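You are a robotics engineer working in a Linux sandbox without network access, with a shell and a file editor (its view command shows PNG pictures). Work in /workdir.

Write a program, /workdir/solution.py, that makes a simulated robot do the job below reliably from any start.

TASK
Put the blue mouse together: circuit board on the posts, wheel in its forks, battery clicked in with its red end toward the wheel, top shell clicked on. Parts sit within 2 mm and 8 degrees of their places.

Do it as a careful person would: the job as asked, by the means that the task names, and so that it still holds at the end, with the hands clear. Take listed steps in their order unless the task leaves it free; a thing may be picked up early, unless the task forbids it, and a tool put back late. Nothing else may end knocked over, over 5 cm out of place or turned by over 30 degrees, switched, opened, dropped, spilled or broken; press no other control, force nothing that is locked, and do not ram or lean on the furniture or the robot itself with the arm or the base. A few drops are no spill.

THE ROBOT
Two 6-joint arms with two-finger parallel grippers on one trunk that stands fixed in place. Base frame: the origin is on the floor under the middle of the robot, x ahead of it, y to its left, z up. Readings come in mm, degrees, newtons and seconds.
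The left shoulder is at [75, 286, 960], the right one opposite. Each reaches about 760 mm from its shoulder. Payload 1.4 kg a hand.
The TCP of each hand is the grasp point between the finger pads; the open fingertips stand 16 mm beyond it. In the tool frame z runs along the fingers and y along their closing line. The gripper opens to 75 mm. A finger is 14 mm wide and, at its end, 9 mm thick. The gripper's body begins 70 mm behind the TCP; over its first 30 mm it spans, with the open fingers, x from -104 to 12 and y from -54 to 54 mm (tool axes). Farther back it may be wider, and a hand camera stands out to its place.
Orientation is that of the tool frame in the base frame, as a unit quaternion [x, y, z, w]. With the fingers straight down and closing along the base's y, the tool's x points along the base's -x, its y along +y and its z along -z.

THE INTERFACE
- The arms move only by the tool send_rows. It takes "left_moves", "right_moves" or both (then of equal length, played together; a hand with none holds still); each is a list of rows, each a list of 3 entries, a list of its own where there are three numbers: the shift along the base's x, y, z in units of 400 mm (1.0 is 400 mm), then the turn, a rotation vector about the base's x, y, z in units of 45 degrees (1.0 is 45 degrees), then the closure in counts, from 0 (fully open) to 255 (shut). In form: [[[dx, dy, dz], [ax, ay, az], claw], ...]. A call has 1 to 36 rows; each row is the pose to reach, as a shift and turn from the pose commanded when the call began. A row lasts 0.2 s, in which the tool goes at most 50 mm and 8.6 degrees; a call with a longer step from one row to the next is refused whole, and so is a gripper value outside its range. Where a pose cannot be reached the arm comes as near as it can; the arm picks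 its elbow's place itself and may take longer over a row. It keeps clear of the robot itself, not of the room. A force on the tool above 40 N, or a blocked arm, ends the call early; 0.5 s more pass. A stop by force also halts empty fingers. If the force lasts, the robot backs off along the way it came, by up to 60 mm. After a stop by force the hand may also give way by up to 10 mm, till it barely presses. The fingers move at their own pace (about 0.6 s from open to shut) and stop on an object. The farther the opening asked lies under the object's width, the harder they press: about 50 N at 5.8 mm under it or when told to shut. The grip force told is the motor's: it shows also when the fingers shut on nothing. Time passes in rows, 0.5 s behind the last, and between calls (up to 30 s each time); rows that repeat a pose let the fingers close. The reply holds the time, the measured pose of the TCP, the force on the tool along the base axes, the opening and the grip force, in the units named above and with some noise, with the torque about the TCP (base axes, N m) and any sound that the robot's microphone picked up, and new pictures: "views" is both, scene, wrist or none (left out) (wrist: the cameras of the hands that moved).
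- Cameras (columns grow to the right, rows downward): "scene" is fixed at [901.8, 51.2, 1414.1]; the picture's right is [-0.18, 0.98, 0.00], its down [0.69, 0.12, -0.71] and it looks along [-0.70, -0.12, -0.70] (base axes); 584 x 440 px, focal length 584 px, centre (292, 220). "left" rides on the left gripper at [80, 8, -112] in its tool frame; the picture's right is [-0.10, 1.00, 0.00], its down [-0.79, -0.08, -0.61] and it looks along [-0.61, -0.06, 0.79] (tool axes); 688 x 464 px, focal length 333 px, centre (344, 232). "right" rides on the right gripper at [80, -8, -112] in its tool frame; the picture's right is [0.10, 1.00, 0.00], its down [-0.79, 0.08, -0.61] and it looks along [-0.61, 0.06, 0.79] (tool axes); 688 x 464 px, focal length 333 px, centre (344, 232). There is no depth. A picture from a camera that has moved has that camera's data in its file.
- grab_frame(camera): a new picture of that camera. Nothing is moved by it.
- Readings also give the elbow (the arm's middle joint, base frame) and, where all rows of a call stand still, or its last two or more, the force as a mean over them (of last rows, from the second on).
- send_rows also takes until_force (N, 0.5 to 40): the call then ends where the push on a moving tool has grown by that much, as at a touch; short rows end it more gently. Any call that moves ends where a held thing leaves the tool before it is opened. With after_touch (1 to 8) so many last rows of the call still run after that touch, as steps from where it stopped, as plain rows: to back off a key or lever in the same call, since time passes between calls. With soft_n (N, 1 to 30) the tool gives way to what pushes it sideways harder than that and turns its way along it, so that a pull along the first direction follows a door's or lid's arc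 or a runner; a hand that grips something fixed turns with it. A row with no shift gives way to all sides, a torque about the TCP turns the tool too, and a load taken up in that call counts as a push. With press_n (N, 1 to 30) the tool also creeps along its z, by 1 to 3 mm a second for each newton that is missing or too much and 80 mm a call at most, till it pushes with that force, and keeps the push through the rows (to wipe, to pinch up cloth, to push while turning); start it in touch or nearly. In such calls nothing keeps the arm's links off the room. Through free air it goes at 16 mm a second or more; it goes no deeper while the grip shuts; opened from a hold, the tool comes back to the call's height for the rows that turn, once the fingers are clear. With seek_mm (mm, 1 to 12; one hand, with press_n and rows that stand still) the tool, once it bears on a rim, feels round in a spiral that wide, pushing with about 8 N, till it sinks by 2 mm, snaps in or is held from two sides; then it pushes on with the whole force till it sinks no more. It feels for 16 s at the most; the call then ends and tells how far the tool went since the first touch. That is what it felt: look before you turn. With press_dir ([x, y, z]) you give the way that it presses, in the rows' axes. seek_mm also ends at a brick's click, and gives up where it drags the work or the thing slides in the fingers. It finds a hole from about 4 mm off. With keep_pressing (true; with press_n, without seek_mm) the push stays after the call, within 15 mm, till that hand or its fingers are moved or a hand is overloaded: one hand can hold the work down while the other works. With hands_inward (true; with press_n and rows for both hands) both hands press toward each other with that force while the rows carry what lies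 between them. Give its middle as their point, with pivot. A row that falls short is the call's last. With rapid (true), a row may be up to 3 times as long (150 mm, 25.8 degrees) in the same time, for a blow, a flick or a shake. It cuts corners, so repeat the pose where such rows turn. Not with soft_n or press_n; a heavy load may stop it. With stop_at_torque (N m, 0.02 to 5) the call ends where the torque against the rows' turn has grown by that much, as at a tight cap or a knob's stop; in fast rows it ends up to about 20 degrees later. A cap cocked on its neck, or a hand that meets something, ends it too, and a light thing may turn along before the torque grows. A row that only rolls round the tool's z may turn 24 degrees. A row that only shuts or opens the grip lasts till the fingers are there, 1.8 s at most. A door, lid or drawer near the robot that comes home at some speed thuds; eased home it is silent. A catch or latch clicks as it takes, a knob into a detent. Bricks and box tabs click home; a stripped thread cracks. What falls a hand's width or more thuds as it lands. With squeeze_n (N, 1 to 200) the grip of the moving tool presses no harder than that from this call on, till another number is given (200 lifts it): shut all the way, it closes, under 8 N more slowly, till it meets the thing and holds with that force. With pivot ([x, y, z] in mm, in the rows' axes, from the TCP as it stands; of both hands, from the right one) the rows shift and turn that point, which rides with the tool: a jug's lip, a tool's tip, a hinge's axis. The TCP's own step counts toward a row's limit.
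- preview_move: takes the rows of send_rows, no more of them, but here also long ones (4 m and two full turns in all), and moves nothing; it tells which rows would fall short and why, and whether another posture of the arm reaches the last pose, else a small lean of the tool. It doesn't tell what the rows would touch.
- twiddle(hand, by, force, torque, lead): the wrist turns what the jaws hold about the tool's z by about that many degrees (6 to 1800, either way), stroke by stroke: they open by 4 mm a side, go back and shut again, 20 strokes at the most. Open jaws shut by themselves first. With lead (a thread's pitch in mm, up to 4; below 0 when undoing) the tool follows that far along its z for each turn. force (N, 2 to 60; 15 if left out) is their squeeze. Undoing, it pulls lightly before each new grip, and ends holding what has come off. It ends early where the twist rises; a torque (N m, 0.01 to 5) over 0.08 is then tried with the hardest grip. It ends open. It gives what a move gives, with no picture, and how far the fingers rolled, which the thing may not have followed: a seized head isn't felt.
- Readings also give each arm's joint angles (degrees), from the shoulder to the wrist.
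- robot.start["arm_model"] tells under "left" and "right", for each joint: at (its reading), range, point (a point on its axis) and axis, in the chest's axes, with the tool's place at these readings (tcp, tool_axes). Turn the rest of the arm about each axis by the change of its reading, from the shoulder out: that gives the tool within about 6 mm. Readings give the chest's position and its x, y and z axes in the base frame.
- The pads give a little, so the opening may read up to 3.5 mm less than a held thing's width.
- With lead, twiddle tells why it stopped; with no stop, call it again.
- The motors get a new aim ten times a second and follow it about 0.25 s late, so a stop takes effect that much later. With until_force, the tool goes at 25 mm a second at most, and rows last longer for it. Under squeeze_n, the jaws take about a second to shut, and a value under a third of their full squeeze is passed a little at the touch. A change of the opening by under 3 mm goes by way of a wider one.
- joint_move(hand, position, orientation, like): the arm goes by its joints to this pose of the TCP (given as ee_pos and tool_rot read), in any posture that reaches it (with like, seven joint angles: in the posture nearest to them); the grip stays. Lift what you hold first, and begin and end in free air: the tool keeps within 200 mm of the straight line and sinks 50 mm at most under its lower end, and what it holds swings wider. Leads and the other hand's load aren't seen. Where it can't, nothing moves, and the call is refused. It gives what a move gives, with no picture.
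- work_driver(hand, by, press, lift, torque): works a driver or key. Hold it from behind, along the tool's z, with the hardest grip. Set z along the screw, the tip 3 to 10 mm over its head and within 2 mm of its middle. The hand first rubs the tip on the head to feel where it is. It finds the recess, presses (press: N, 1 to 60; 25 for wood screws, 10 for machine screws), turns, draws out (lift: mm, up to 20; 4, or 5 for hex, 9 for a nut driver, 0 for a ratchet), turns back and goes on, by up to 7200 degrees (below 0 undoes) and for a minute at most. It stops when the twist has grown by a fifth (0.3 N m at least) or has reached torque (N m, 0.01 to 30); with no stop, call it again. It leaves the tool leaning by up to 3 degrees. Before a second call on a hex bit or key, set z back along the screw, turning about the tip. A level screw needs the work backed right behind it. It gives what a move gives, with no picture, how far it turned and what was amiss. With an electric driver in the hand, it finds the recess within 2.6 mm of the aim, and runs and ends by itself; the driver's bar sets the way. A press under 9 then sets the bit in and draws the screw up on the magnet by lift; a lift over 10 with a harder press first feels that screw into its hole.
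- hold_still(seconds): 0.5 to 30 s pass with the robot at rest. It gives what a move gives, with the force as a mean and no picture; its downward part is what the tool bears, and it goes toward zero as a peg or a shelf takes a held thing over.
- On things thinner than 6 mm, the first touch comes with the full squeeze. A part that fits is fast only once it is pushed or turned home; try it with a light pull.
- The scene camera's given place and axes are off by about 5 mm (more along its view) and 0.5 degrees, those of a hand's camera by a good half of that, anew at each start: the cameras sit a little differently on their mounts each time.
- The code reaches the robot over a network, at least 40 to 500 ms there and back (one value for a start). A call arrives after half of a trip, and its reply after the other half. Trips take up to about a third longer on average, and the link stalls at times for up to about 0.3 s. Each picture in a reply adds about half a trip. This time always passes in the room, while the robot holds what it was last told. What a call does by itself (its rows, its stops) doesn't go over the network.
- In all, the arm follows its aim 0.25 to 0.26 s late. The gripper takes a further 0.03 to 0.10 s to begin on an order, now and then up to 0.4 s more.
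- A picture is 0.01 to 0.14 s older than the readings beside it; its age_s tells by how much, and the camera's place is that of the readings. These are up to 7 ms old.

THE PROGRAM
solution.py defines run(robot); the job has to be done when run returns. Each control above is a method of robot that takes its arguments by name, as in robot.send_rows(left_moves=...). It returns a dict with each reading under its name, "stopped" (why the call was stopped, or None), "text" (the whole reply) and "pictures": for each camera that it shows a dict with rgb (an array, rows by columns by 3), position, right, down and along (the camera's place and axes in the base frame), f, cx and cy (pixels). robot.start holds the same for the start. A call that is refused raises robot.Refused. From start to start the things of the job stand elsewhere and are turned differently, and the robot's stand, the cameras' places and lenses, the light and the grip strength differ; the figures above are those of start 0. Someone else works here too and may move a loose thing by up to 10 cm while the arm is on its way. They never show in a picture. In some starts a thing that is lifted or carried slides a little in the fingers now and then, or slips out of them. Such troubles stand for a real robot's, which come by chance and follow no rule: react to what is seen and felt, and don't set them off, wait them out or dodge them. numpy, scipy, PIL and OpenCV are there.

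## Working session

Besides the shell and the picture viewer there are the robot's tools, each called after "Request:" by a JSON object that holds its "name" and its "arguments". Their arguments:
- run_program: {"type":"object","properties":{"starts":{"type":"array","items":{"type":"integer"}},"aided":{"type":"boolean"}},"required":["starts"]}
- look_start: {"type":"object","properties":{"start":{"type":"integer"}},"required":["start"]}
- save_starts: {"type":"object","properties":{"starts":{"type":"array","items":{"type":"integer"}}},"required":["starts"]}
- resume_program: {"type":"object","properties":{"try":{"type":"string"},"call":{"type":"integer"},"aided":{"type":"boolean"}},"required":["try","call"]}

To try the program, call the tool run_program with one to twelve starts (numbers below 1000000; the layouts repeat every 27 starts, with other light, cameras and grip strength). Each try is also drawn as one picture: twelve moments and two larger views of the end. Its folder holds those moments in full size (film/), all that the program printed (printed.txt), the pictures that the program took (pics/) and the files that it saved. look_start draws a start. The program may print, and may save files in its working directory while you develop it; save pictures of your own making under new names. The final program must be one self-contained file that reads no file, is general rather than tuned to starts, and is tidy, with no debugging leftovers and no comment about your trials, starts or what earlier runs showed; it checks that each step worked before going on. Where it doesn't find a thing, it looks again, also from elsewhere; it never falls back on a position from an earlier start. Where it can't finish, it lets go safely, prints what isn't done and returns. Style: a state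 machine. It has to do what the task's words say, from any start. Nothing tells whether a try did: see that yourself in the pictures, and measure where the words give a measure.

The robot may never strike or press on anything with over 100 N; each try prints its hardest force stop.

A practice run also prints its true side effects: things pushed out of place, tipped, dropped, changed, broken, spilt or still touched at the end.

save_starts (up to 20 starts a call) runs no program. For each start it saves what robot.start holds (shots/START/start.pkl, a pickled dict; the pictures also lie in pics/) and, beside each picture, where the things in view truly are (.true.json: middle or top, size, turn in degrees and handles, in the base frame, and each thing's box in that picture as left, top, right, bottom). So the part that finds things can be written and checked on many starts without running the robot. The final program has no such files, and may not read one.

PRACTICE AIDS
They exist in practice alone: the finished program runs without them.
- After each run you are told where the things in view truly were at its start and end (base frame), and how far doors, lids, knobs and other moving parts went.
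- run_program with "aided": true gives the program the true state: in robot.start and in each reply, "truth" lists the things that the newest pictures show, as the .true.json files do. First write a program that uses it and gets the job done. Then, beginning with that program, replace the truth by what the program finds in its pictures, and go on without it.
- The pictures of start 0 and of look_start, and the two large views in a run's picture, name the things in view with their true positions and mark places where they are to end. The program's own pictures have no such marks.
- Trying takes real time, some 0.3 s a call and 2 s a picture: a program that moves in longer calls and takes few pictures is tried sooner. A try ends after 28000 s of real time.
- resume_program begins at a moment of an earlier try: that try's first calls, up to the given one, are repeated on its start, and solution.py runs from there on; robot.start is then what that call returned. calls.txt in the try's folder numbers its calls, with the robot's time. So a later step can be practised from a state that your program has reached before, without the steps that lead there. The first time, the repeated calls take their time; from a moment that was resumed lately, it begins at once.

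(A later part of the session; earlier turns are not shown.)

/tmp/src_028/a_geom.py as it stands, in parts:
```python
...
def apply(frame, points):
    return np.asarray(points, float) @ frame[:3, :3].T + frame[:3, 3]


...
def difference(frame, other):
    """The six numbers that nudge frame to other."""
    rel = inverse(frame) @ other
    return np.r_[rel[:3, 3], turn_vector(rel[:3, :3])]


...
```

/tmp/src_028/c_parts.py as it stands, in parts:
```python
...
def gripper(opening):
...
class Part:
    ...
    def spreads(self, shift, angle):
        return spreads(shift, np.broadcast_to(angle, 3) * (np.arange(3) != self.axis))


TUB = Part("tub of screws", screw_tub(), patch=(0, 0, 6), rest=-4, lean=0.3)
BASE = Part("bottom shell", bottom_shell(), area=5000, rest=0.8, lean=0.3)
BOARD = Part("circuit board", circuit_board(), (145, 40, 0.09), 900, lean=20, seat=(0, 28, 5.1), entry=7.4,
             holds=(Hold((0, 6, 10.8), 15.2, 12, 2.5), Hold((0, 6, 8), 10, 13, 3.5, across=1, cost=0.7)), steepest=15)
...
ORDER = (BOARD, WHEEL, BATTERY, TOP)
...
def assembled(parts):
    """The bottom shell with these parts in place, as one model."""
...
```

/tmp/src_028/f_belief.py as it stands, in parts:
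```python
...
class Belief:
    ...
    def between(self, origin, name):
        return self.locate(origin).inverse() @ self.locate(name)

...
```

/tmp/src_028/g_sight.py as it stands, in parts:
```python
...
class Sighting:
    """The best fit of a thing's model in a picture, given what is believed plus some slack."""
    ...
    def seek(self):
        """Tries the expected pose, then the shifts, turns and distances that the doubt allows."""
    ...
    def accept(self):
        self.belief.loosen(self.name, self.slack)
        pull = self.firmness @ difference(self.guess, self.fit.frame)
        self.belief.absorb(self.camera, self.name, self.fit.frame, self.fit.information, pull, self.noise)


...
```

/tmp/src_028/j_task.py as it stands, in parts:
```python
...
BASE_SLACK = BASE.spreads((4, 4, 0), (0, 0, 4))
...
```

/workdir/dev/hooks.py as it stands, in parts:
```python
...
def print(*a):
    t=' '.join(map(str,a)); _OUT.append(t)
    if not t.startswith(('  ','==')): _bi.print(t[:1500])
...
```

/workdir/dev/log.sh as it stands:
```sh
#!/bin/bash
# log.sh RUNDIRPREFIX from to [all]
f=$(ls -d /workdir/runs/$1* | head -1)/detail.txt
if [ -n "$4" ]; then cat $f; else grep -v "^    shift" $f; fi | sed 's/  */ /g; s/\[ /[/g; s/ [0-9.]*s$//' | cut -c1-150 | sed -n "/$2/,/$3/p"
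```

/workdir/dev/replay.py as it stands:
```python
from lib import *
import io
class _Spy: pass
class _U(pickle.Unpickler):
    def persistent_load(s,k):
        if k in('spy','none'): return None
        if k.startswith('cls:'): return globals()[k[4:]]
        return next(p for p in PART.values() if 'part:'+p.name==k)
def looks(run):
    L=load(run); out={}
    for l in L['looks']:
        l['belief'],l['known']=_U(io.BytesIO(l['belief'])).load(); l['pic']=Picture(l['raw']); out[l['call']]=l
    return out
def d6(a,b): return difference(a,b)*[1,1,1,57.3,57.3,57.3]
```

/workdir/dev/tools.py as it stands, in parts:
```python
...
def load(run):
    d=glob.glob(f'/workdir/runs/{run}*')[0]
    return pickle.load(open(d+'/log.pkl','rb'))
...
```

```bash
cd /workdir; dev/log.sh 029_start109 'survey' 'stopped 6 mm' | head -230
```

```text
== survey bottom shell #0 t=0 cpu=0
 recognise tub of screws [588.3 139.8 766. ] 0.66 n376 [568.3 131.6 755.7]
 tub of screws ok *0.64 s1.4 d2.0 n383 [572.7 125.6 758.2]
 travel #1 right [250. -310. 980.] miss [-1.6 -0.5 2.3] q [-2. -8. 112. 76. 90. -2.] F [1.4 0.1 0.6]
 travel #2 left [444.3 -11.6 946.6] miss [-0.6 -2.5 -1.2] q [39. 44. 51. 65. 90. -1.] F [-1.8 1.5 -0.8]
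 look #3 left camera fingers 0.47 s0.5 d1.2 n248
 recognise bottom shell [486.8 -56.8 772.3] 0.69 n658 [490.6 -60.2 766.6]
 bottom shell ok *0.69 s1.5 d4.4 n660 [483.5 -61.8 762.4]
 travel #4 left [456.1 -38.4 864.3] miss [-1. 1.6 -7.6] q [41. 51. 54. 53. 92. -1.] F [0.5 -0.3 1.1]
 look #5 left camera fingers 0.54 s0.6 d1.3 n248
 recognise bottom shell [479. -56.3 772.3] 0.70 n797 [485.7 -61.8 763. ]
 bottom shell ok *0.70 s0.9 d0.8 n797 [485.6 -62.2 762.1]
 bottom shell ok *0.71 s0.3 d0.0 n798 [485.5 -62.2 762.1]
 recognise circuit board [468.9 -125.8 773.2] 0.06 n30 [466.3 -108.2 749.4]
 recognise wheel [469.1 12.5 777. ] 0.78 n97 [468.3 14.3 775.8]
 wheel ok *0.75 s0.3 d0.9 n97 [-69.8 1.3 -7.7 -0.1 0.2 -0.1]
 recognise battery [541.1 -104.9 771. ] 0.92 n80 [530.7 -118. 767.9]
 battery ok *0.91 s0.3 d1.3 n75 [71.1 22.5 -2.6 -0.5 -0. -0.7]
 recognise top shell [558.5 -156.6 778. ] 0.98 n191 [571. -167.4 760.4]
 top shell ok *0.98 s0.6 d2.4 n191 [134.5 -0.1 -8.1 0.1 0.4 0.1]
 bottom shell ok *0.73 s3.6 d10.2 n348 [488.1 -56.1 763.8]
== choose bottom shell #5 t=13 cpu=9
== find circuit board #5 t=13 cpu=9
 travel #6 left [451.8 101.7 872.4] miss [0.8 0.3 3. ] q [29. 41. 73. 56. 92. -5.] F [2.6 -1.6 -0.5]
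 look #7 left camera fingers *0.63 s0.7 d0.9 n249
 recognise circuit board [452.7 101.3 773.2] 0.92 n344 [461.1 94.9 764.5]
 circuit board ok *0.91 s0.3 d1.7 n341 [-127.4 58.1 -4.4 -16. -21.8 -107.5]
 bottom shell ok *0.68 s2.2 d6.2 n492 [488.7 -58.8 764. ]
 wheel ok *0.64 s0.5 d0.6 n87 [-70.1 1.5 -7.7 -0. 0.2 -0.2]
== plan circuit board #7 t=23 cpu=11
Setback with the circuit board: there is no way to grasp it.
== recover circuit board #7 t=23 cpu=25
== choose circuit board #7 t=23 cpu=25
== find circuit board #7 t=23 cpu=25
 travel #8 left [450.6 101.7 871.5] miss [0.8 0.5 2.9] q [28. 40. 74. 56. 91. -6.] F [2. -1.3 -0.1]
 look #9 left camera fingers *0.64 s0.5 d0.0 n249
 recognise circuit board [457.9 96.7 773.2] 0.89 n336 [465.3 91. 767.4]
 circuit board ok *0.90 s0.2 d1.2 n336 [-123. 61.1 -1.9 -15.4 -21.8 -107.4]
 bottom shell ok *0.67 s1.4 d1.2 n447 [489.1 -58.8 764.4]
 wheel ok *0.60 s0.4 d0.5 n82 [-70.1 1.4 -7.6 -0. 0.1 -0.1]
== plan circuit board #9 t=41 cpu=27
Setback with the circuit board: there is no way to grasp it.
== recover circuit board #9 t=41 cpu=40
== choose circuit board #9 t=41 cpu=40
== find circuit board #9 t=41 cpu=40
 travel #10 left [450.3 85.7 871.9] miss [0.9 0.6 -0.9] q [29. 41. 72. 60. 98. 43.] F [-0.8 0.7 -0.2]
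 look #11 left camera fingers *0.88 s0.4 d0.1 n248
 recognise circuit board [456.6 94.1 773.2] 0.76 n297 [463.9 93. 766.5]
 circuit board ok *0.95 s0.0 d0.3 n292 [-125.7 60.8 -2.7 -15.8 -21.2 -107.6]
 bottom shell ok *0.71 s1.8 d3.6 n839 [489. -58.8 764.5]
 tub of screws ok *0.47 s3.6 d6.9 n441 [576.8 118.9 762.3]
 wheel ok *0.68 s1.0 d0.3 n99 [-70.2 1.4 -7.4 0.3 -0. -0.1]
 battery ok *0.93 s0.8 d1.2 n85 [71.2 22.4 -2.5 -1.2 0.2 -1.5]
== plan circuit board #11 t=60 cpu=43
== reach circuit board #11 t=60 cpu=48 ('left', (0, 6, 8), 1, -1, -35, -4, 'stopover')
 grip #12 23.0 -> 23.4 0.0 F [-0.9 0.4 0.1]
 travel #13 left [464.9 89.6 841.7] miss [0. -0. 1.4] q [26. 36. 90. 38. 96. 47.] F [3.2 -1.5 -0.2]
 look #14 left camera fingers *0.68 s0.7 d0.1 n240
 bottom shell ok *0.67 s1.7 d2.6 n708 [489. -58.2 766.1]
 tub of screws ok *0.50 s3.2 d8.2 n267 [577.1 119.3 763.1]
 circuit board ok *1.02 s1.7 d0.6 n375 [-123.1 60.7 -1.9 -15.6 -21.5 -107.4]
 look #17 left camera fingers *0.72 s0.4 d0.1 n239
 circuit board ok *0.89 s0.6 d0.6 n382 [-123. 60.9 -2.1 -15.6 -21.4 -107.4]
 look #20 left camera fingers *0.70 s0.3 d0.1 n239
 circuit board ok *0.83 s0.7 d0.4 n400 [-123. 60.9 -2.2 -15.5 -21.4 -107.5]
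== pick circuit board #20 t=80 cpu=49
 grip #21 0.0 -> 9.2 49.7 F [-1.2 0.4 0.4]
 look #23 left camera
 circuit board ok *0.93 s3.0 d1.3 n340 [-125.9 59.1 24.1 -17.6 -22.3 -106.8]
== carry circuit board #23 t=84 cpu=49
 travel #24 left [406.4 -45.7 834.6] miss [1.8 0.5 -3.7] q [54. 51. 65. 62. 128. 85.] F [-1.1 1.2 0.4]
== set_down circuit board #24 t=87 cpu=49
 look #25 left camera
 circuit board ok *0.90 s0.4 d0.2 n319 [-72.1 -65.9 43.9 0. 0.4 -95.3]
 exert #34 0 went [0.1 -0. 0.3] lead [-0.1 0. -0.3] F [1.1 -2.7 0.5] op 9.2 gap 1.3
 grip #35 23.0 -> 23.3 0.0 F [-0. -0.9 0.4]
== choose circuit board #36 t=105 cpu=50
== find circuit board #36 t=105 cpu=50
 travel #37 left [393. -37.5 872.2] miss [-0.5 0.3 4.2] q [45. 50. 57. 66. 99. 43.] F [0.9 -1.2 -0.3]
 look #38 left camera fingers *0.83 s0.9 d0.4 n251
 recognise circuit board [403.2 -32.9 773.2] 1.00 n331 [413.6 -36.2 764.1]
 circuit board ok *1.01 s0.6 d3.1 n337 [-68.5 -64.5 -5. -0.7 -0.6 -95.6]
 bottom shell ok *0.72 s1.1 d2.0 n586 [488.3 -59.1 764.3]
 wheel ok *0.57 s0.9 d0.6 n65 | 0.57 s0.3 d1.7 n65 [-70.1 1.3 -7.5 0.3 0. -0. ]
== plan circuit board #38 t=108 cpu=52
== reach circuit board #38 t=108 cpu=53 ('right', (0, 6, 10.8), 0, -1, -15, 0, '')
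 travel #39 left [250. 310. 980.] miss [-0.5 -0.1 0.6] q [-1. -9. 113. 75. 91. -9.] F [1.1 -0.4 0.5]
 grip #40 27.2 -> 27.1 0.1 F [-0.7 -0.1 -0.5]
 travel #41 right [413.1 -36. 861.3] miss [-2.4 -1.4 -1.4] q [37. 42. 72. 65. 105. 87.] F [-0.6 -1.1 0.3]
 look #42 right camera fingers 0.40 s2.0 d6.8 n261
 bottom shell ok *0.61 s1.5 d14.3 n719 [487.2 -59.7 764.3]
 circuit board ok *0.82 s1.1 d1.1 n439 [-70. -65. -6.1 -0.9 -0.2 -95.8]
 look #45 right camera fingers 0.49 s1.8 d6.6 n263
 circuit board ok *0.81 s0.7 d0.7 n467 [-70. -65. -6.1 -0.9 -0.2 -95.9]
 look #49 right camera fingers 0.48 s1.8 d6.6 n261
 circuit board ok *0.79 s0.7 d0.3 n435 [-70. -65. -6.2 -0.9 -0.1 -95.9]
== pick circuit board #52 t=137 cpu=55
 grip #53 0.0 -> 14.1 50.1 F [0.5 0.4 0.1]
 look #55 right camera
 circuit board ok *0.66 s0.6 d1.5 n400 [-69.1 -68.8 26.4 -1.5 -0.8 -95.9]
== carry circuit board #55 t=141 cpu=55
 travel #56 right [507.2 -39.9 840.4] miss [0. -1.7 -2.3] q [30. 57. 49. 59. 84. -13.] F [-0.4 0.1 -0.2]
 look #57 right camera
 circuit board ok *0.68 s0.4 d0.3 n388 [-1.5 0.9 47.1 0.3 -0.1 -0.3]
 bottom shell ok *0.40 s5.1 d13.1 n619 | 0.41 s4.2 d13.4 n615 [485. -60.3 766.3]
== align circuit board #57 t=146 cpu=57
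 look #60 right camera
 circuit board ok *0.62 s0.4 d0.1 n393 [-0.1 -0.5 22.5 -0.3 0.1 -0.4]
 bottom shell ok *0.36 s2.7 d2.2 n660 | 0.36 s2.2 d2.2 n661 [484.5 -60.6 766.1]
 look #64 right camera
 circuit board ok *0.57 s0.8 d0.5 n388 | 0.59 s0.5 d1.6 n403 [0. -0.6 13.7 -0.4 0.2 0. ]
 bottom shell ok *0.33 s2.0 d1.2 n721 | 0.34 s2.1 d1.2 n719 [484.1 -60.9 766.1]
== insert circuit board #65 t=161 cpu=60
 exert #68 5 went [-0.6 -0.4 -0.4] lead [-11.2 -5.5 -19.3] F [2.4 1.4 5.6] op 14.1 gap 11.9
 exert #69 7 went [-0.3 -0.1 -0.5] lead [-16.4 -8.4 -26.8] F [-0.5 -0.2 6.3] op 14.1 gap 11.4
 exert #70 9 went [-0.3 0.7 -1.2] lead [-21.5 -11.8 -33.5] F [-0.2 -0.3 8.4] op 14.1 gap 10.2
 exert #71 0 went [0.7 0.5 1.7] lead [-0.6 -0.5 -1.7] F [-0.6 -0.2 0.1] op 14.1 gap 11.9
 exert #72 0 went [-0.5 0.3 0.2] lead [0.5 -0.3 -0.2] F [-0.6 -0.2 -0.5] op 14.1 gap 12.1
Setback with the circuit board: it has stopped 12 mm above its seat.
== recover circuit board #72 t=173 cpu=60
== carry circuit board #73 t=175 cpu=60
 travel #74 right [503.4 -41.5 843.3] miss [2.4 1.2 3.5] q [30. 56. 55. 54. 84. -14.] F [2.9 1.8 0. ]
 look #75 right camera
 circuit board ok *0.68 s1.4 d0.5 n371 [-1.5 -3.4 41.3 -0.8 0.3 -0. ]
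 bottom shell ok *0.37 s2.8 d2.6 n604 | 0.37 s2.4 d2.6 n608 [484.5 -60.9 765.5]
== align circuit board #75 t=177 cpu=61
 look #79 right camera
 circuit board ok 0.50 s6.5 d1.9 n407 | *0.60 s0.6 d2.5 n410 [-0.5 -3.5 21.4 -2.3 0.4 -0.2]
 bottom shell ok *0.36 s1.5 d1.4 n683 | 0.35 s1.2 d1.5 n683 [484.4 -61. 765.1]
 look #84 right camera
 circuit board ok *0.57 s0.9 d0.1 n401 | 0.59 s0.3 d0.5 n425 [-0.2 -0.7 13.2 -0.6 -0. 0.1]
 bottom shell ok *0.33 s1.3 d0.8 n717 | 0.33 s1.0 d0.9 n719 [484.3 -61.2 765. ]
== insert circuit board #84 t=191 cpu=65
 exert #88 5 went [-0.6 0.1 -0.9] lead [-13. -7.2 -19.5] F [-0.8 -0.7 4.2] op 13.5 gap 11.4
 exert #89 7 went [0.4 -0.1 -0.8] lead [-19.8 -10. -27.3] F [1.1 1.1 8. ] op 13.5 gap 10.6
 exert #90 9 went [0. -0.3 -0.5] lead [-25.4 -12.9 -35.3] F [0.9 0.7 9.4] op 13.5 gap 10.1
 exert #91 0 went [1.7 0. 2.1] lead [-1.6 0. -2.1] F [-0.3 -0.3 0.9] op 13.5 gap 12.2
 exert #92 0 went [0.3 -0.1 0.2] lead [-0.2 0.1 -0.2] F [-0.3 -0.2 -0.2] op 13.5 gap 12.4
Setback with the circuit board: it has stopped 12 mm above its seat.
== recover circuit board #92 t=206 cpu=65
== carry circuit board #93 t=208 cpu=65
 travel #94 right [504.7 -40.1 843.6] miss [-0.5 1.4 -0.9] q [30. 52. 61. 49. 84. -14.] F [1.2 0.6 0.5]
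 look #95 right camera
 circuit board ok *0.63 s1.3 d0.9 n397 [0.3 0.1 45.6 -0.7 -0.1 -0.3]
 bottom shell ok *0.36 s2.8 d2.8 n625 | 0.37 s2.7 d3.0 n628 [484.6 -60.9 765.4]
== align circuit board #95 t=210 cpu=66
 look #100 right camera
 circuit board ok 0.58 s2.2 d0.8 n397 | *0.63 s0.3 d0.7 n401 [-0.5 -0.6 24.2 -3.8 -0.1 -0.3]
 bottom shell ok *0.37 s0.9 d0.7 n643 | 0.37 s0.7 d0.7 n643 [484.6 -60.8 765.2]
 look #105 right camera
 circuit board ok *0.65 s0.3 d0.1 n399 [-1.1 0.5 11.4 -0.4 -0. -0.1]
 bottom shell NO 0.35 s3.1 d3.0 n707 | 0.36 s1.3 d3.1 n707 [484.6 -60.8 765.2]
Setback with the circuit board: the bottom shell is not seen.
== recover circuit board #105 t=226 cpu=69
== carry circuit board #106 t=229 cpu=69
 travel #107 right [503.5 -41.3 844.3] miss [1.1 0.1 1.9] q [30. 47. 71. 40. 83. -14.] F [2.6 1.6 -0.2]
 look #108 right camera
 circuit board ok *0.67 s0.7 d0.6 n398 [-1.3 -0.9 42.9 -0.3 -0. -0.1]
 bottom shell ok *0.39 s2.9 d3.4 n645 | 0.56 s6.6 d10.4 n670 [485.2 -60.4 764.7]
== align circuit board #108 t=231 cpu=70
 look #111 right camera
 circuit board ok *0.64 s0.4 d0.1 n397 [-0.5 -1. 23.3 0.4 -0.1 -0.3]
 bottom shell ok *0.36 s1.5 d1.2 n651 | 0.36 s0.6 d1.2 n644 [485.3 -60.5 764.8]
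 look #113 right camera
 circuit board ok *0.64 s0.8 d0.4 n400 [-0.1 -0.5 13.4 0.5 0. -0.2]
 bottom shell ok *0.34 s1.7 d0.9 n717 | 0.34 s1.4 d0.9 n717 [485.6 -60.3 764.8]
== insert circuit board #117 t=246 cpu=73
 exert #119 5 went [-1. 0.3 -0.7] lead [-15.2 -9. -20.8] F [-0.4 -0.1 4.1] op 13.5 gap 11.7
 exert #120 7 went [-0.5 0.6 -1.2] lead [-22.2 -12.9 -28.2] F [2.2 0.7 6.5] op 13.5 gap 10.5
 exert #121 9 went [-0.4 0.2 -0.5] lead [-29.3 -16.3 -36.8] F [0.1 -0.1 8.8] op 13.5 gap 10.0
 exert #122 0 went [0.9 0.6 2.1] lead [-0.8 -0.5 -2.1] F [-3. -1.8 0.1] op 13.5 gap 12.1
 exert #123 0 went [0.5 0. 0.1] lead [-0.5 0. -0.1] F [-1.7 -1.1 0. ] op 13.5 gap 12.3
Setback with the circuit board: it has stopped 12 mm above its seat.
== recover circuit board #123 t=257 cpu=73
== carry circuit board #124 t=259 cpu=73
 travel #125 right [504.6 -41.7 844.1] miss [0.7 -0.6 1.9] q [29. 47. 71. 39. 83. -14.] F [1.1 0.7 0.7]
 look #126 right camera
 circuit board ok *0.63 s1.4 d0.2 n395 [-0.7 -0.2 43. -0.5 0.3 -0.2]
 bottom shell ok *0.37 s1.8 d1.7 n649 | 0.38 s1.4 d2.0 n638 [485.8 -60.2 764.9]
== align circuit board #126 t=261 cpu=74
 look #129 right camera
 circuit board ok *0.61 s1.6 d0.5 n392 [-0.3 -0.1 24.7 -1. 0.1 -0.3]
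 bottom shell ok *0.36 s0.8 d0.6 n632 | 0.36 s0.5 d0.6 n632 [485.8 -60.2 764.9]
 look #131 right camera
 circuit board ok *0.61 s1.0 d0.1 n401 [0.2 -0.3 15.3 -1.3 0.1 -0.3]
 bottom shell ok *0.34 s1.3 d0.8 n693 | 0.34 s1.1 d0.8 n701 [486. -60.1 764.9]
== insert circuit board #132 t=271 cpu=77
 exert #137 5 went [-0.9 0.6 -0.6] lead [-15.5 -9.2 -20.8] F [-0.1 0.1 4.1] op 13.5 gap 10.0
 exert #138 7 went [-0.8 0.1 -0. ] lead [-22.3 -12.4 -29.5] F [0.3 0.3 6.3] op 13.5 gap 10.0
 exert #139 9 went [-0.5 0.4 -0.8] lead [-29.4 -16.4 -36.4] F [1.6 0.8 8.7] op 13.5 gap 9.2
 exert #140 0 went [1.1 0.6 2.4] lead [-1. -0.6 -2.4] F [-1.9 -1.4 -0.1] op 13.5 gap 11.7
 exert #141 0 went [0. -0.3 0.2] lead [-0. 0.3 -0.2] F [0.9 -0. -0.2] op 13.5 gap 11.9
Setback with the circuit board: it has stopped 12 mm above its seat.
== recover circuit board #141 t=286 cpu=77
== carry circuit board #142 t=288 cpu=77
 travel #143 right [503.5 -40.9 844.6] miss [0.6 0.8 2. ] q [29. 46. 74. 37. 83. -14.] F [1.4 0.8 0.1]
 look #144 right camera
 circuit board ok *0.64 s1.4 d0.1 n394 [-1.2 -1.6 43. -1.2 0. 0. ]
 bottom shell ok *0.39 s2.4 d2.0 n639 | 0.38 s1.8 d2.1 n641 [486.2 -60. 765. ]
== align circuit board #144 t=290 cpu=78
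 look #147 right camera
 circuit board ok *0.61 s1.4 d0.3 n395 [-1. -0.6 23.4 -1.1 -0.2 -0. ]
 bottom shell ok *0.34 s0.5 d0.3 n637 | 0.35 s0.3 d0.3 n639 [486.3 -60. 765. ]
 look #149 right camera
 circuit board ok *0.62 s1.0 d0.2 n397 [-1. -0.6 13.9 -1.7 -0.2 -0.1]
 bottom shell ok *0.33 s1.1 d0.5 n714 | 0.33 s0.8 d0.5 n711 [486.4 -59.9 764.8]
== insert circuit board #153 t=305 cpu=81
 exert #155 5 went [-1.2 0.6 -1.2] lead [-16.8 -10.3 -21.1] F [1.8 0.6 4.5] op 13.5 gap 9.3
 exert #156 7 went [-0.1 0.2 -0.8] lead [-25.2 -14. -29.8] F [1.2 0.5 5.5] op 13.5 gap 8.5
 exert #157 9 went [-0.4 -0.2 -3.9] lead [-32.6 -17.7 -34.8] F [0.4 -0.2 7.2] op 13.5 gap 4.4
 exert #158 0 went [1.2 0.6 1.8] lead [-1.1 -0.6 -1.8] F [-2.8 -1.8 -0.2] op 13.5 gap 6.4
 exert #159 0 went [0.3 0.1 -0. ] lead [-0.3 -0.1 0. ] F [-0.3 -0.3 -0.2] op 13.5 gap 6.3
Setback with the circuit board: it has stopped 6 mm above its seat.
```

View /workdir/runs/029_start109/fits0.jpg

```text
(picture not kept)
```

```bash
cd /workdir/dev; python3 show.py 029_start109 base 42 57 64 108; ./log.sh 029_start109 'stopped 6 mm' 'choose wheel' | head -90
```

```text
Setback with the circuit board: it has stopped 6 mm above its seat.
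== recover circuit board #159 t=316 cpu=81
== carry circuit board #160 t=318 cpu=84
 travel #161 right [404.4 -35.6 838.9] miss [0.2 0.9 0.9] q [38. 27. 106. 20. 92. 7.] F [1.8 1. -0.1]
== set_down circuit board #161 t=324 cpu=84
 look #162 right camera
 circuit board ok 0.34 s6.4 d1.7 n376 | *0.78 s1.7 d4.2 n406 [-75.2 -70.9 38.3 -15.6 2.8 -15.4]
 exert #173 0 went [-0.1 0.4 0.3] lead [0.1 -0.4 -0.3] F [0.5 0.6 -0.5] op 13.5 gap -3.9
 grip #174 27.2 -> 26.7 0.0 F [-0.3 -0.1 0.3]
== choose circuit board #175 t=346 cpu=86
== find circuit board #175 t=346 cpu=86
 travel #176 right [406.2 -35.4 874.1] miss [0.9 -0.6 -2.5] q [37. 50. 58. 71. 88. -0.] F [-2.7 -1.7 -0.4]
 look #177 right camera fingers 0.89 s5.3 d5.5 n277
 recognise circuit board [395.2 -44.4 773.2] 0.76 n358 [399. -41.3 770.6]
 circuit board ok *0.76 s0.7 d3.4 n380 [-74.9 -76.6 -0.5 0.5 0.2 -15.3]
 bottom shell NO 0.58 s6.3 d13.5 n696 [486.5 -59.9 764.8]
 wheel ok *0.56 s1.2 d3.7 n71 | 0.56 s0.8 d4.5 n71 [-70.1 1.4 -7.5 0.3 0. -0.1]
 battery ok 0.62 s3.6 d4.5 n108 | *0.64 s1.0 d5.4 n108 [73.1 18.4 -1.1 -2.1 0.2 -0.9]
 top shell ok 0.75 s4.5 d6.7 n260 | *0.79 s1.5 d7.8 n281 [135.1 -5.9 -5.4 -1.8 1.1 -0.7]
== plan circuit board #177 t=349 cpu=89
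== reach circuit board #177 t=349 cpu=90 ('right', (0, 6, 8), 1, -1, 10, 0, '')
 grip #178 23.0 -> 23.4 0.1 F [-1.3 -0.9 -0.2]
 travel #179 right [406. -35.1 842.3] miss [2.1 0. 2.7] q [46. 44. 78. 59. 96. -73.] F [1.1 1.3 -0.3]
 look #180 right camera fingers *0.83 s4.5 d4.6 n257
 bottom shell NO 0.59 s6.4 d10.1 n741 [488.1 -59.5 763.4]
 circuit board ok *0.72 s1.8 d1.6 n366 [-75.3 -72.8 -0.8 -0.6 -0.3 -15.3]
 look #183 right camera fingers *0.68 s1.9 d1.2 n258
 circuit board ok *0.73 s1.9 d1.0 n379 [-75.4 -72.6 -1. -1.1 -0.6 -15.3]
 look #187 right camera fingers 0.49 s0.9 d0.4 n258
 circuit board ok *0.75 s2.2 d1.1 n403 [-75.4 -72.6 -1.1 -1.3 -0.8 -15.4]
== pick circuit board #190 t=374 cpu=91
 grip #191 0.0 -> 9.4 50.4 F [2. 1.6 -0.3]
 look #193 right camera
 circuit board ok *0.68 s1.2 d1.4 n398 [-78.7 -77.5 28.8 -2.8 -1.4 -15. ]
== carry circuit board #193 t=378 cpu=92
 travel #194 right [511.3 -35.3 836.3] miss [-0.5 -1. -2. ] q [38. 61. 48. 68. 97. -97.] F [-3.3 -2.6 -0.2]
 look #195 right camera
 circuit board ok *0.54 s0.6 d0.5 n397 | 0.55 s0.2 d0.8 n399 [-1.5 -0.4 46.5 -0.2 -0.1 -0.1]
 bottom shell ok 0.62 s7.9 d13.8 n748 | *0.61 s5.2 d14.0 n750 [479.9 -64. 762.4]
== align circuit board #195 t=381 cpu=94
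 look #198 right camera
 circuit board ok *0.48 s0.4 d0.1 n397 | 0.49 s0.2 d0.2 n400 [0.2 -1.7 24.6 -0.3 0.1 0.4]
 bottom shell ok *0.64 s1.9 d1.8 n821 [480.8 -63.7 762.4]
 look #203 right camera
 circuit board ok *0.50 s0.6 d0.3 n400 | 0.52 s0.1 d0.6 n401 [0.6 -3.5 11. -0.2 0.3 0.6]
 bottom shell ok *0.66 s1.5 d0.6 n871 [481.3 -63.1 762.3]
== insert circuit board #205 t=400 cpu=97
 exert #213 5 went [-1.2 0.7 -0.9] lead [-12.2 -3.3 -19.9] F [0.3 0.2 4.9] op 9.4 gap 4.2
 exert #214 7 went [-0.4 -0.4 -0.5] lead [-18.6 -3.6 -28.3] F [2.2 1.6 6.6] op 9.4 gap 3.8
 exert #215 9 went [-1.2 0.8 -0.6] lead [-23.7 -6.4 -36.1] F [2.2 1.7 8.5] op 9.4 gap 3.2
 exert #216 0 went [0.5 -2.1 1.9] lead [-0.4 2.1 -1.9] F [-0.5 -0.5 -0.3] op 9.4 gap 5.1
 exert #217 0 went [0.7 -0.9 0.2] lead [-0.7 0.9 -0.2] F [0.5 0.6 -0.1] op 9.4 gap 5.3
Setback with the circuit board: it has stopped 5 mm above its seat.
== recover circuit board #217 t=419 cpu=97
== carry circuit board #218 t=421 cpu=98
 travel #219 right [505. -39.7 836.1] miss [-0.9 0.4 -5.2] q [38. 56. 54. 66. 97. -97.] F [-3. -2.1 0.2]
 look #220 right camera
 circuit board ok *0.53 s0.6 d0.4 n399 | 0.55 s0.2 d0.6 n397 [1.2 -2.4 50.2 0.4 -0.1 0.2]
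 bottom shell ok *0.59 s3.2 d2.9 n704 | 0.59 s1.0 d2.9 n705 [481.4 -63.3 761.4]
== align circuit board #220 t=423 cpu=100
 look #225 right camera
 circuit board ok *0.52 s0.4 d0.2 n396 | 0.53 s0.1 d0.4 n395 [0.5 -0.9 27.1 0.4 -0.1 0.1]
 bottom shell ok *0.65 s1.1 d0.6 n816 [481.4 -63.2 761.5]
 look #230 right camera
 circuit board ok *0.47 s0.5 d0.4 n401 | 0.46 s0.2 d0.9 n405 [0.7 -1.5 14.7 0.5 -0. 0. ]
 bottom shell ok *0.66 s0.8 d0.4 n883 [481.6 -63.1 761.5]
== insert circuit board #234 t=447 cpu=102
 exert #242 5 went [-1.3 1.1 -0.8] lead [-12. -3.6 -19.9] F [0.7 0.3 4.3] op 9.4 gap 4.5
 exert #243 7 went [-0.4 -0.4 -0.4] lead [-18.5 -3.5 -28.2] F [0.2 0.1 6.6] op 9.4 gap 4.1
 exert #244 9 went [-0.1 -0.3 -0.6] lead [-24.3 -4.8 -35.7] F [0.3 0.4 9. ] op 9.4 gap 3.4
 exert #245 0 went [2.4 -0.2 2.9] lead [-2.3 0.1 -2.9] F [-3.1 -2.6 -0.1] op 9.4 gap 6.4
 exert #246 0 went [0.4 -0.3 0.9] lead [-0.4 0.3 -0.9] F [-1.3 -1.1 -0.7] op 9.4 gap 7.3
Setback with the circuit board: it has stopped 6 mm above its seat.
== recover circuit board #246 t=466 cpu=103
== carry circuit board #247 t=468 cpu=103
 travel #248 right [506.3 -38.6 835.5] miss [-0.5 -0.7 -4. ] q [38. 58. 53. 68. 97. -97.] F [-0.5 -0.5 0.5]
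 look #249 right camera
 circuit board ok *0.55 s0.6 d0.3 n398 | 0.56 s0.1 d0.5 n400 [0. -0.4 49.4 0.2 -0.3 -0.1]
 bottom shell ok *0.61 s2.1 d1.5 n707 [481.4 -63.1 761.2]
== align circuit board #249 t=470 cpu=104
 look #252 right camera
 circuit board ok *0.51 s0.3 d0.1 n401 | 0.51 s0.1 d0.3 n398 [0.2 -1. 23.7 -0.1 -0.3 -0.1]
 bottom shell ok *0.65 s0.8 d0.4 n830 [481.4 -62.9 761.2]
 look #255 right camera
 circuit board ok *0.48 s0.6 d0.5 n401 | 0.48 s0.3 d1.0 n403 [0.5 -0.7 13.2 -0. -0.3 -0.1]
 bottom shell ok *0.65 s0.6 d0.2 n901 [481.4 -62.8 761.2]
== insert circuit board #257 t=484 cpu=107
 exert #266 0 went [-0.2 -0.4 -0.1] lead [0.2 0.4 0.1] F [-1.1 -0.9 -0.3] op 9.4 gap -1.2
== release circuit board #266 t=498 cpu=107
 grip #267 23.0 -> 23.1 0.1 F [-0.6 -0.7 0.2]
```

View /workdir/view/a.png

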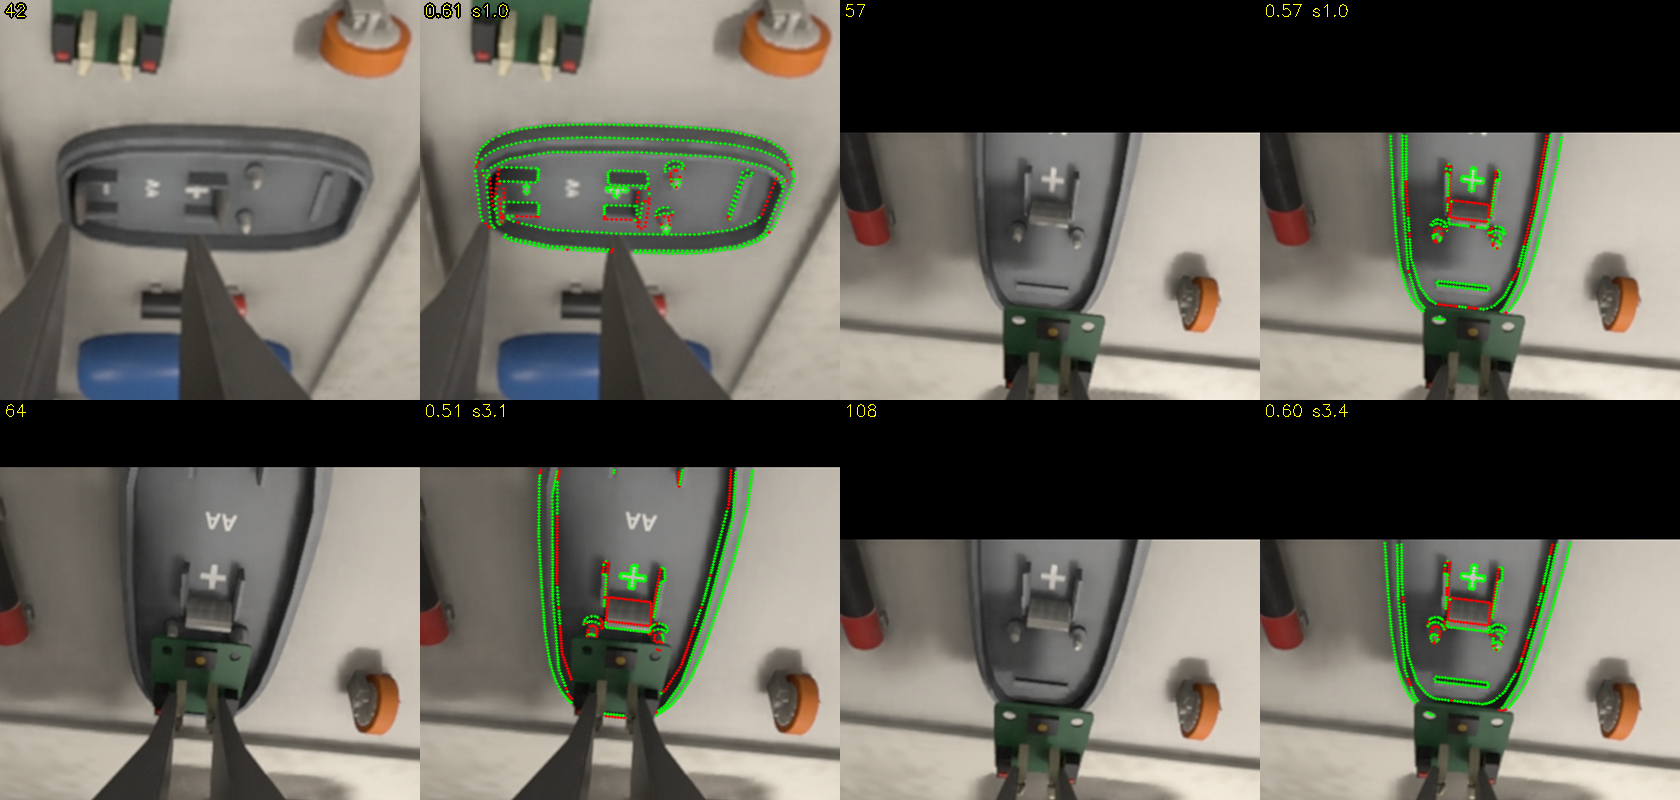

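```bash
cd /workdir/dev; nproc; ls ../runs | grep -E '^02[2-9]' | wc -l; cat > u1.py <<'EOF'
import sys, os
from replay import *
from multiprocessing import Pool
def setup(l,part):
    b=l['belief']; side=l['camera'].split()[0]
    seated=tuple(p for p in ORDER if p.name in l['seated'])
    model=assembled(seated) if part is BASE else part.model
    others=[(gripper(b.arms[side].opening),b.between(l['camera'],side).frame)]
    others+=[(p.model,b.between(l['camera'],p.name).frame) for p in (TUB,BASE,*ORDER) if p.name in l['known'] and p is not part and not (part is BASE and p in seated)]
    return b,l['pic'],l['camera'],part.name,model,others
def job(run):
    out=[]
    for c,l in looks(run).items():
        if l['state'] not in('carry','align') : continue
        a=setup(l,BASE); held=[p for p in ORDER if l['belief'].parents.get(p.name) in ('left','right')]
        r=[Sighting(*a,sl).seek() for sl in (0,BASE_SLACK,BASE.spreads(4,4))]
        step=difference(r[0].guess,r[2].fit.frame)
        out.append((run,c,l['state'],held[0].name if held else '',[(s.score,s.surprise) for s in r],np.linalg.norm(apply(r[2].fit.frame,(0,15,10))-apply(r[0].fit.frame,(0,15,10))),np.sqrt(step@r[0].firmness@step),np.sqrt(step@r[1].firmness@step)))
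    return out
if __name__=='__main__':
    runs=[r for r in sorted(os.listdir('../runs')) if r[:3] in('022','025','026','027','029') and os.path.exists('../runs/'+r+'/log.pkl')]
    with Pool(4) as p: R=sum(p.map(job,runs),[])
    pickle.dump(R,open('u1.pk','wb'))
    print(len(R))
    for r in R:
        if r[4][2][0]>max(r[4][0][0],r[4][1][0])+0.05 or (r[4][0][0]<0.45 and r[3]!='top shell'): print(r[0],r[1],r[2],r[3],' '.join('%.2f/%.1f'%s for s in r[4]),'d%.1f'%r[5],'s0 %.1f s1 %.1f'%r[6:])
EOF
export OMP_NUM_THREADS=1 OPENBLAS_NUM_THREADS=1; time python3 u1.py
```

```text
2
43
356
022_start30 98 align battery 0.45/2.1 0.45/2.0 0.45/0.3 d0.0 s0 3.7 s1 3.5
022_start30 100 align battery 0.44/2.1 0.44/1.6 0.44/0.3 d0.0 s0 3.3 s1 2.9
022_start32 135 align top shell 0.60/1.3 0.60/0.3 0.75/2.7 d5.2 s0 31.8 s1 26.3
022_start36 155 align top shell 0.40/1.0 0.45/3.7 0.51/3.4 d9.7 s0 39.6 s1 30.0
022_start36 160 align top shell 0.45/0.9 0.46/0.2 0.57/2.9 d4.7 s0 37.7 s1 34.1
026_start38 159 align top shell 0.68/1.2 0.69/0.3 0.85/2.0 d5.8 s0 22.0 s1 16.7
026_start46 180 align top shell 0.43/0.9 0.44/0.6 0.55/0.7 d0.2 s0 8.5 s1 8.3
026_start47 102 carry battery 0.17/3.9 0.20/2.2 0.70/3.2 d15.0 s0 7.0 s1 5.5
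026_start51 147 align top shell 0.68/0.9 0.69/0.6 0.85/2.2 d5.7 s0 30.2 s1 22.5
029_start109 60 align circuit board 0.36/2.7 0.36/2.3 0.55/2.8 d9.0 s0 11.7 s1 10.3
029_start109 64 align circuit board 0.33/2.0 0.33/2.1 0.51/2.4 d7.9 s0 13.5 s1 12.2
029_start109 75 carry circuit board 0.36/2.8 0.37/2.4 0.57/2.4 d10.6 s0 12.1 s1 10.2
029_start109 79 align circuit board 0.36/1.6 0.35/1.2 0.36/0.5 d0.4 s0 3.7 s1 3.6
029_start109 84 align circuit board 0.33/1.3 0.33/1.0 0.34/0.4 d0.4 s0 4.1 s1 3.9
029_start109 95 carry circuit board 0.36/2.8 0.37/2.9 0.38/1.1 d2.3 s0 9.7 s1 7.0
029_start109 100 align circuit board 0.37/1.0 0.37/0.6 0.37/0.3 d0.1 s0 2.5 s1 2.5
029_start109 105 align circuit board 0.36/3.2 0.36/1.3 0.54/2.4 d8.0 s0 11.4 s1 10.5
029_start109 108 carry circuit board 0.39/2.9 0.56/6.6 0.60/2.7 d11.5 s0 10.2 s1 8.8
029_start109 111 align circuit board 0.36/1.5 0.36/0.6 0.53/2.5 d9.0 s0 12.9 s1 12.0
029_start109 113 align circuit board 0.34/1.7 0.34/1.4 0.35/0.4 d0.2 s0 5.0 s1 4.7
029_start109 126 carry circuit board 0.37/1.9 0.37/1.5 0.57/2.6 d11.1 s0 12.7 s1 11.5
029_start109 129 align circuit board 0.35/0.8 0.36/0.5 0.56/2.6 d8.9 s0 14.5 s1 13.4
029_start109 131 align circuit board 0.34/1.4 0.34/1.1 0.35/0.3 d0.2 s0 3.2 s1 3.0
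029_start109 144 carry circuit board 0.38/2.4 0.39/1.9 0.57/2.5 d11.0 s0 13.6 s1 11.9
029_start109 147 align circuit board 0.34/0.5 0.35/0.4 0.55/2.4 d8.8 s0 13.5 s1 12.5
029_start109 149 align circuit board 0.33/1.1 0.33/0.8 0.34/0.3 d0.1 s0 3.7 s1 3.6
real	7m18.704s
user	12m32.824s
sys	0m10.532s
```

```bash
cd /workdir/dev; python3 - <<'EOF'
import pickle,numpy as np
R=pickle.load(open('u1.pk','rb'))
for part in ('circuit board','wheel','battery','top shell'):
  for st in ('carry','align'):
    r=[x for x in R if x[2]==st and x[3]==part and not x[0].startswith('029_start109')]
    print(part,st,len(r),'score',np.percentile([x[4][0][0] for x in r],[0,10,50,90]).round(2),'surprise',np.percentile([x[4][0][1] for x in r],[10,50,90,100]).round(1))
for x in R:
    if x[2]=='carry' and x[4][0][1]>3.5 or x[0].endswith('109') and x[1]==57: print(x[:4],np.round(x[4],2).tolist(),np.round(x[5:],1))
EOF
./log.sh 026_start47 'find battery' 'insert battery' | head -60
```

```text
circuit board carry 36 score [0.54 0.61 0.69 0.74] surprise [0.9 1.6 3.1 5.5]
circuit board align 72 score [0.53 0.61 0.67 0.72] surprise [0.4 0.9 2.1 3.7]
wheel carry 24 score [0.52 0.54 0.67 0.73] surprise [0.8 1.5 2.  2.1]
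wheel align 48 score [0.52 0.57 0.67 0.73] surprise [0.6 1.2 1.8 2.2]
battery carry 25 score [0.17 0.54 0.74 0.78] surprise [1.1 1.5 2.6 6.1]
battery align 46 score [0.44 0.55 0.69 0.74] surprise [0.7 1.2 2.2 2.9]
top shell carry 23 score [0.55 0.59 0.68 0.73] surprise [0.8 1.3 1.9 2.8]
top shell align 46 score [0.33 0.48 0.61 0.7 ] surprise [0.6 1.1 1.6 2.7]
('026_start47', 102, 'carry', 'battery') [[0.17, 3.86], [0.2, 2.22], [0.7, 3.24]] [15.   7.   5.5]
('026_start47', 104, 'carry', 'battery') [[0.72, 6.08], [0.72, 5.58], [0.72, 1.93]] [0.2 6.5 6. ]
('027_start66', 45, 'carry', 'circuit board') [[0.76, 5.53], [0.76, 1.61], [0.76, 1.41]] [0.3 6.1 1.6]
('029_start109', 57, 'carry', 'circuit board') [[0.57, 1.6], [0.57, 1.11], [0.57, 0.86]] [0.  1.9 1.4]
('029_start109', 195, 'carry', 'circuit board') [[0.62, 7.87], [0.61, 5.16], [0.62, 3.17]] [0.4 8.  5.9]
== find battery #82 t=126 cpu=21
 travel #83 left [430.2 -1.5 866.1] miss [-1. -1.5 4.1] q [38. 41. 75. 41. 88. -1.] F [2.4 -1.8 0. ]
 look #84 left camera fingers 0.60 s0.8 d0.4 n262
 recognise battery [460.2 -29.7 771. ] 0.83 n94 [447.4 -41.1 772.1]
 battery ok *0.81 s0.6 d0.6 n87 [75.6 20.2 -2.5 -0.7 0.3 -0.4]
 bottom shell ok *0.71 s2.3 d3.9 n1171 [395.1 14.3 765.7]
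 top shell ok *0.97 s0.6 d0.7 n227 [135. -0.3 -9. -0.2 0.9 -0.2]
== plan battery #84 t=131 cpu=23
== reach battery #84 t=131 cpu=23 ('right', (0, 0, -3.2), 0, -1, -5, 0, '')
 travel #85 left [250. 310. 980.] miss [-1.7 1.5 0.4] q [-2. -7. 111. 73. 88. -3.] F [1.1 -0.3 0.9]
 grip #86 24.9 -> 25.2 0.0 F [1.3 -0.4 0.8]
 travel #87 right [444. -38.7 855.3] miss [-2.6 -1.5 -5.6] q [35. 55. 50. 69. 89. -10.] F [0.2 0.4 0.6]
 look #88 right camera fingers *0.88 s2.1 d6.3 n245
 battery ok *0.73 s2.0 d14.6 n122 [72.2 22.3 -3.1 -3.8 0.3 -3.2]
 bottom shell NO 0.76 s6.0 d5.7 n1150 [396.5 14.9 765.8]
 look #92 right camera fingers *0.76 s0.5 d0.2 n246
 battery ok 0.70 s5.1 d8.3 n150 | *0.71 s1.6 d8.3 n150 [77.4 27. -1. -5. 0.4 -3.2]
 look #96 right camera fingers *0.66 s0.3 d0.0 n245
 battery ok *0.68 s2.6 d3.7 n161 [77.6 27.3 -2.7 -5.4 0.4 -3.3]
== pick battery #97 t=156 cpu=25
 grip #98 0.0 -> 12.6 54.2 F [1.4 1.2 0.8]
 look #100 right camera
 battery ok *0.78 s0.4 d0.5 n118 [77.5 26.3 23.8 -6.3 0.5 -3.5]
== carry battery #100 t=160 cpu=25
 travel #101 right [380.3 -1.9 830.5] miss [4.7 4.6 5.5] q [42. 47. 73. 55. 91. -4.] F [-1.5 -1.4 -1.1]
 look #102 right camera
 battery ok *0.55 s0.5 d0.1 n120 | 0.56 s0.2 d0.3 n120 [-0.8 -6.2 39.5 -0.5 0.1 0.2]
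 bottom shell NO 0.17 s3.9 d8.4 n668 | 0.19 s2.2 d7.7 n700 [398.6 16.2 764.8]
 travel #103 right [384.6 3.2 871.6] miss [-0.2 -0.5 4. ] q [42. 42. 72. 56. 91. -1.] F [-0.8 -0.5 -0.7]
 look #104 right camera
 recognise bottom shell [380.2 -8.7 772.3] 0.36 n873 [393.6 5.9 760.8]
 recognise bottom shell [398.6 16.2 772.4] 0.72 n862 [399.3 11.1 762.1]
 bottom shell ok *0.72 s5.1 d3.4 n856 [410. 18.8 766.8]
 bottom shell ok *0.72 s1.2 d0.1 n858 [410.5 19.3 767. ]
 top shell ok *0.90 s2.8 d5.7 n286 [135.1 0.4 -8. 0.1 0.2 0.3]
Setback with the battery: the bottom shell was not where it had been.
== recover battery #104 t=167 cpu=32
== carry battery #104 t=167 cpu=32
 travel #105 right [388.2 2.8 833.5] miss [0.6 0.3 -0.5] q [40. 53. 61. 65. 88. -2.] F [-3.4 -2.2 -0.7]
 look #106 right camera
 battery ok *0.69 s0.4 d0.3 n121 [-0.4 -2.4 44.8 -0.3 -0.2 0. ]
 bottom shell ok *0.77 s1.8 d1.3 n596 [407.6 22. 766.7]
== align battery #106 t=173 cpu=33
 look #109 right camera
 battery ok *0.62 s0.3 d0.4 n117 [-0.3 -1.5 29. 0.1 -0. 0. ]
 bottom shell ok *0.74 s2.2 d1.0 n656 [408.4 22.3 766.2]
 look #114 right camera
 battery ok *0.55 s0.3 d0.2 n118 | 0.55 s0.1 d0.5 n119 [-0.7 -2.4 18.6 0.2 -0. 0. ]
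 bottom shell ok *0.69 s2.9 d1.2 n657 [409. 22.6 765.6]
== insert battery #117 t=188 cpu=35
```

```bash
cd /workdir/dev; cat > u2.py <<'EOF'
from u1 import *
L=looks('029_start109'); l=L[57]
a=setup(l,BOARD); s=Sighting(*a,BOARD.spreads(.2,.3)).seek(); print(s.score,s.surprise); s.accept()
a=setup(l,BASE)
old=Sighting.settle
def settle(s,frame,levels,reaches=(5,3,2)):
    t=copy.copy(s); t.fit=None; old(t,frame,levels,reaches); print('   ',len(levels),d6(s.guess,frame),'->',d6(s.guess,t.fit.frame),'%.2f %.1f'%(t.score,t.surprise)); old(s,frame,levels,reaches)
Sighting.settle=settle
for sl in (0,BASE_SLACK,BASE.spreads(4,4)):
    s=Sighting(*a,sl).seek(); print(s.score,s.surprise,np.sqrt(np.diag(s.doubt))*[1,1,1,57,57,57])
print(s.guess)
EOF
python3 u2.py
```

```text
0.6777114804279456 0.41696157560463315
    1 [-0.  0.  0.  0.  0.  0.] -> [-0.93 -0.47 -0.85 -0.46 -0.07 -0.49] 0.18 1.0
    3 [ 4.33 -4.26 -2.01 -1.47 -1.23 -0.56] -> [  4.71   3.54 -11.69   0.78  -0.28  -0.06] 0.40 5.1
    3 [ 4.05  3.09 -9.74 -0.42 -1.14 -0.53] -> [  4.71   3.56 -11.7    0.77  -0.28  -0.06] 0.40 5.1
    1 [  4.71   3.54 -11.69   0.78  -0.28  -0.06] -> [  4.71   3.57 -11.71   0.75  -0.28  -0.08] 0.40 5.1
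0.40185446868641667 5.128695069845032 [3.24 3.59 3.38 0.84 0.65 0.57]
    1 [-0.  0.  0.  0.  0.  0.] -> [-0.79 -0.47 -0.29  0.03 -0.1  -1.29] 0.16 0.5
    3 [ 4.33 -4.26 -2.01 -1.47 -1.23 -0.56] -> [  4.71   4.23 -11.8   -0.42   0.04  -0.2 ] 0.40 4.2
    3 [ 4.05  3.09 -9.74 -0.42 -1.14 -0.53] -> [  4.71   4.27 -11.81  -0.46   0.06  -0.21] 0.41 4.2
    3 [ 5.97 -6.78  7.94 -0.89 -1.73 -0.8 ] -> [  4.71   4.24 -11.82  -0.38   0.04  -0.17] 0.40 4.2
    1 [  4.75   3.86 -12.01  -0.59   0.05  -0.21] -> [  4.71   4.25 -11.8   -0.41   0.01  -0.18] 0.40 4.2
0.40501840475159473 4.229542205711449 [5.15 5.38 3.38 0.84 0.65 4.02]
    1 [-0.  0.  0.  0.  0.  0.] -> [-0.65 -0.51 -0.23  0.78 -1.4  -1.38] 0.16 0.6
    3 [ 4.33 -4.26 -2.01 -1.47 -1.23 -0.56] -> [  4.67   3.06 -12.13   2.61   0.36  -0.06] 0.40 2.8
    3 [ 4.05  3.09 -9.74 -0.42 -1.14 -0.53] -> [  4.67   3.18 -12.13   2.41   0.35  -0.04] 0.40 2.8
    3 [ 5.97 -6.78  7.94 -0.89 -1.73 -0.8 ] -> [  4.66   3.07 -12.15   2.64   0.47  -0.08] 0.40 2.8
    1 [  4.67   3.06 -12.13   2.61   0.36  -0.06] -> [  4.66   3.07 -12.16   2.67   0.44  -0.06] 0.40 2.8
0.40378416298742914 2.83600822435984 [5.15 5.38 5.23 4.07 4.03 4.02]
[[ -1.    -0.09  -0.03   1.93]
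 [ -0.08   0.59   0.8  -85.42]
 [ -0.05   0.8   -0.6  162.25]
 [  0.     0.     0.     1.  ]]
```

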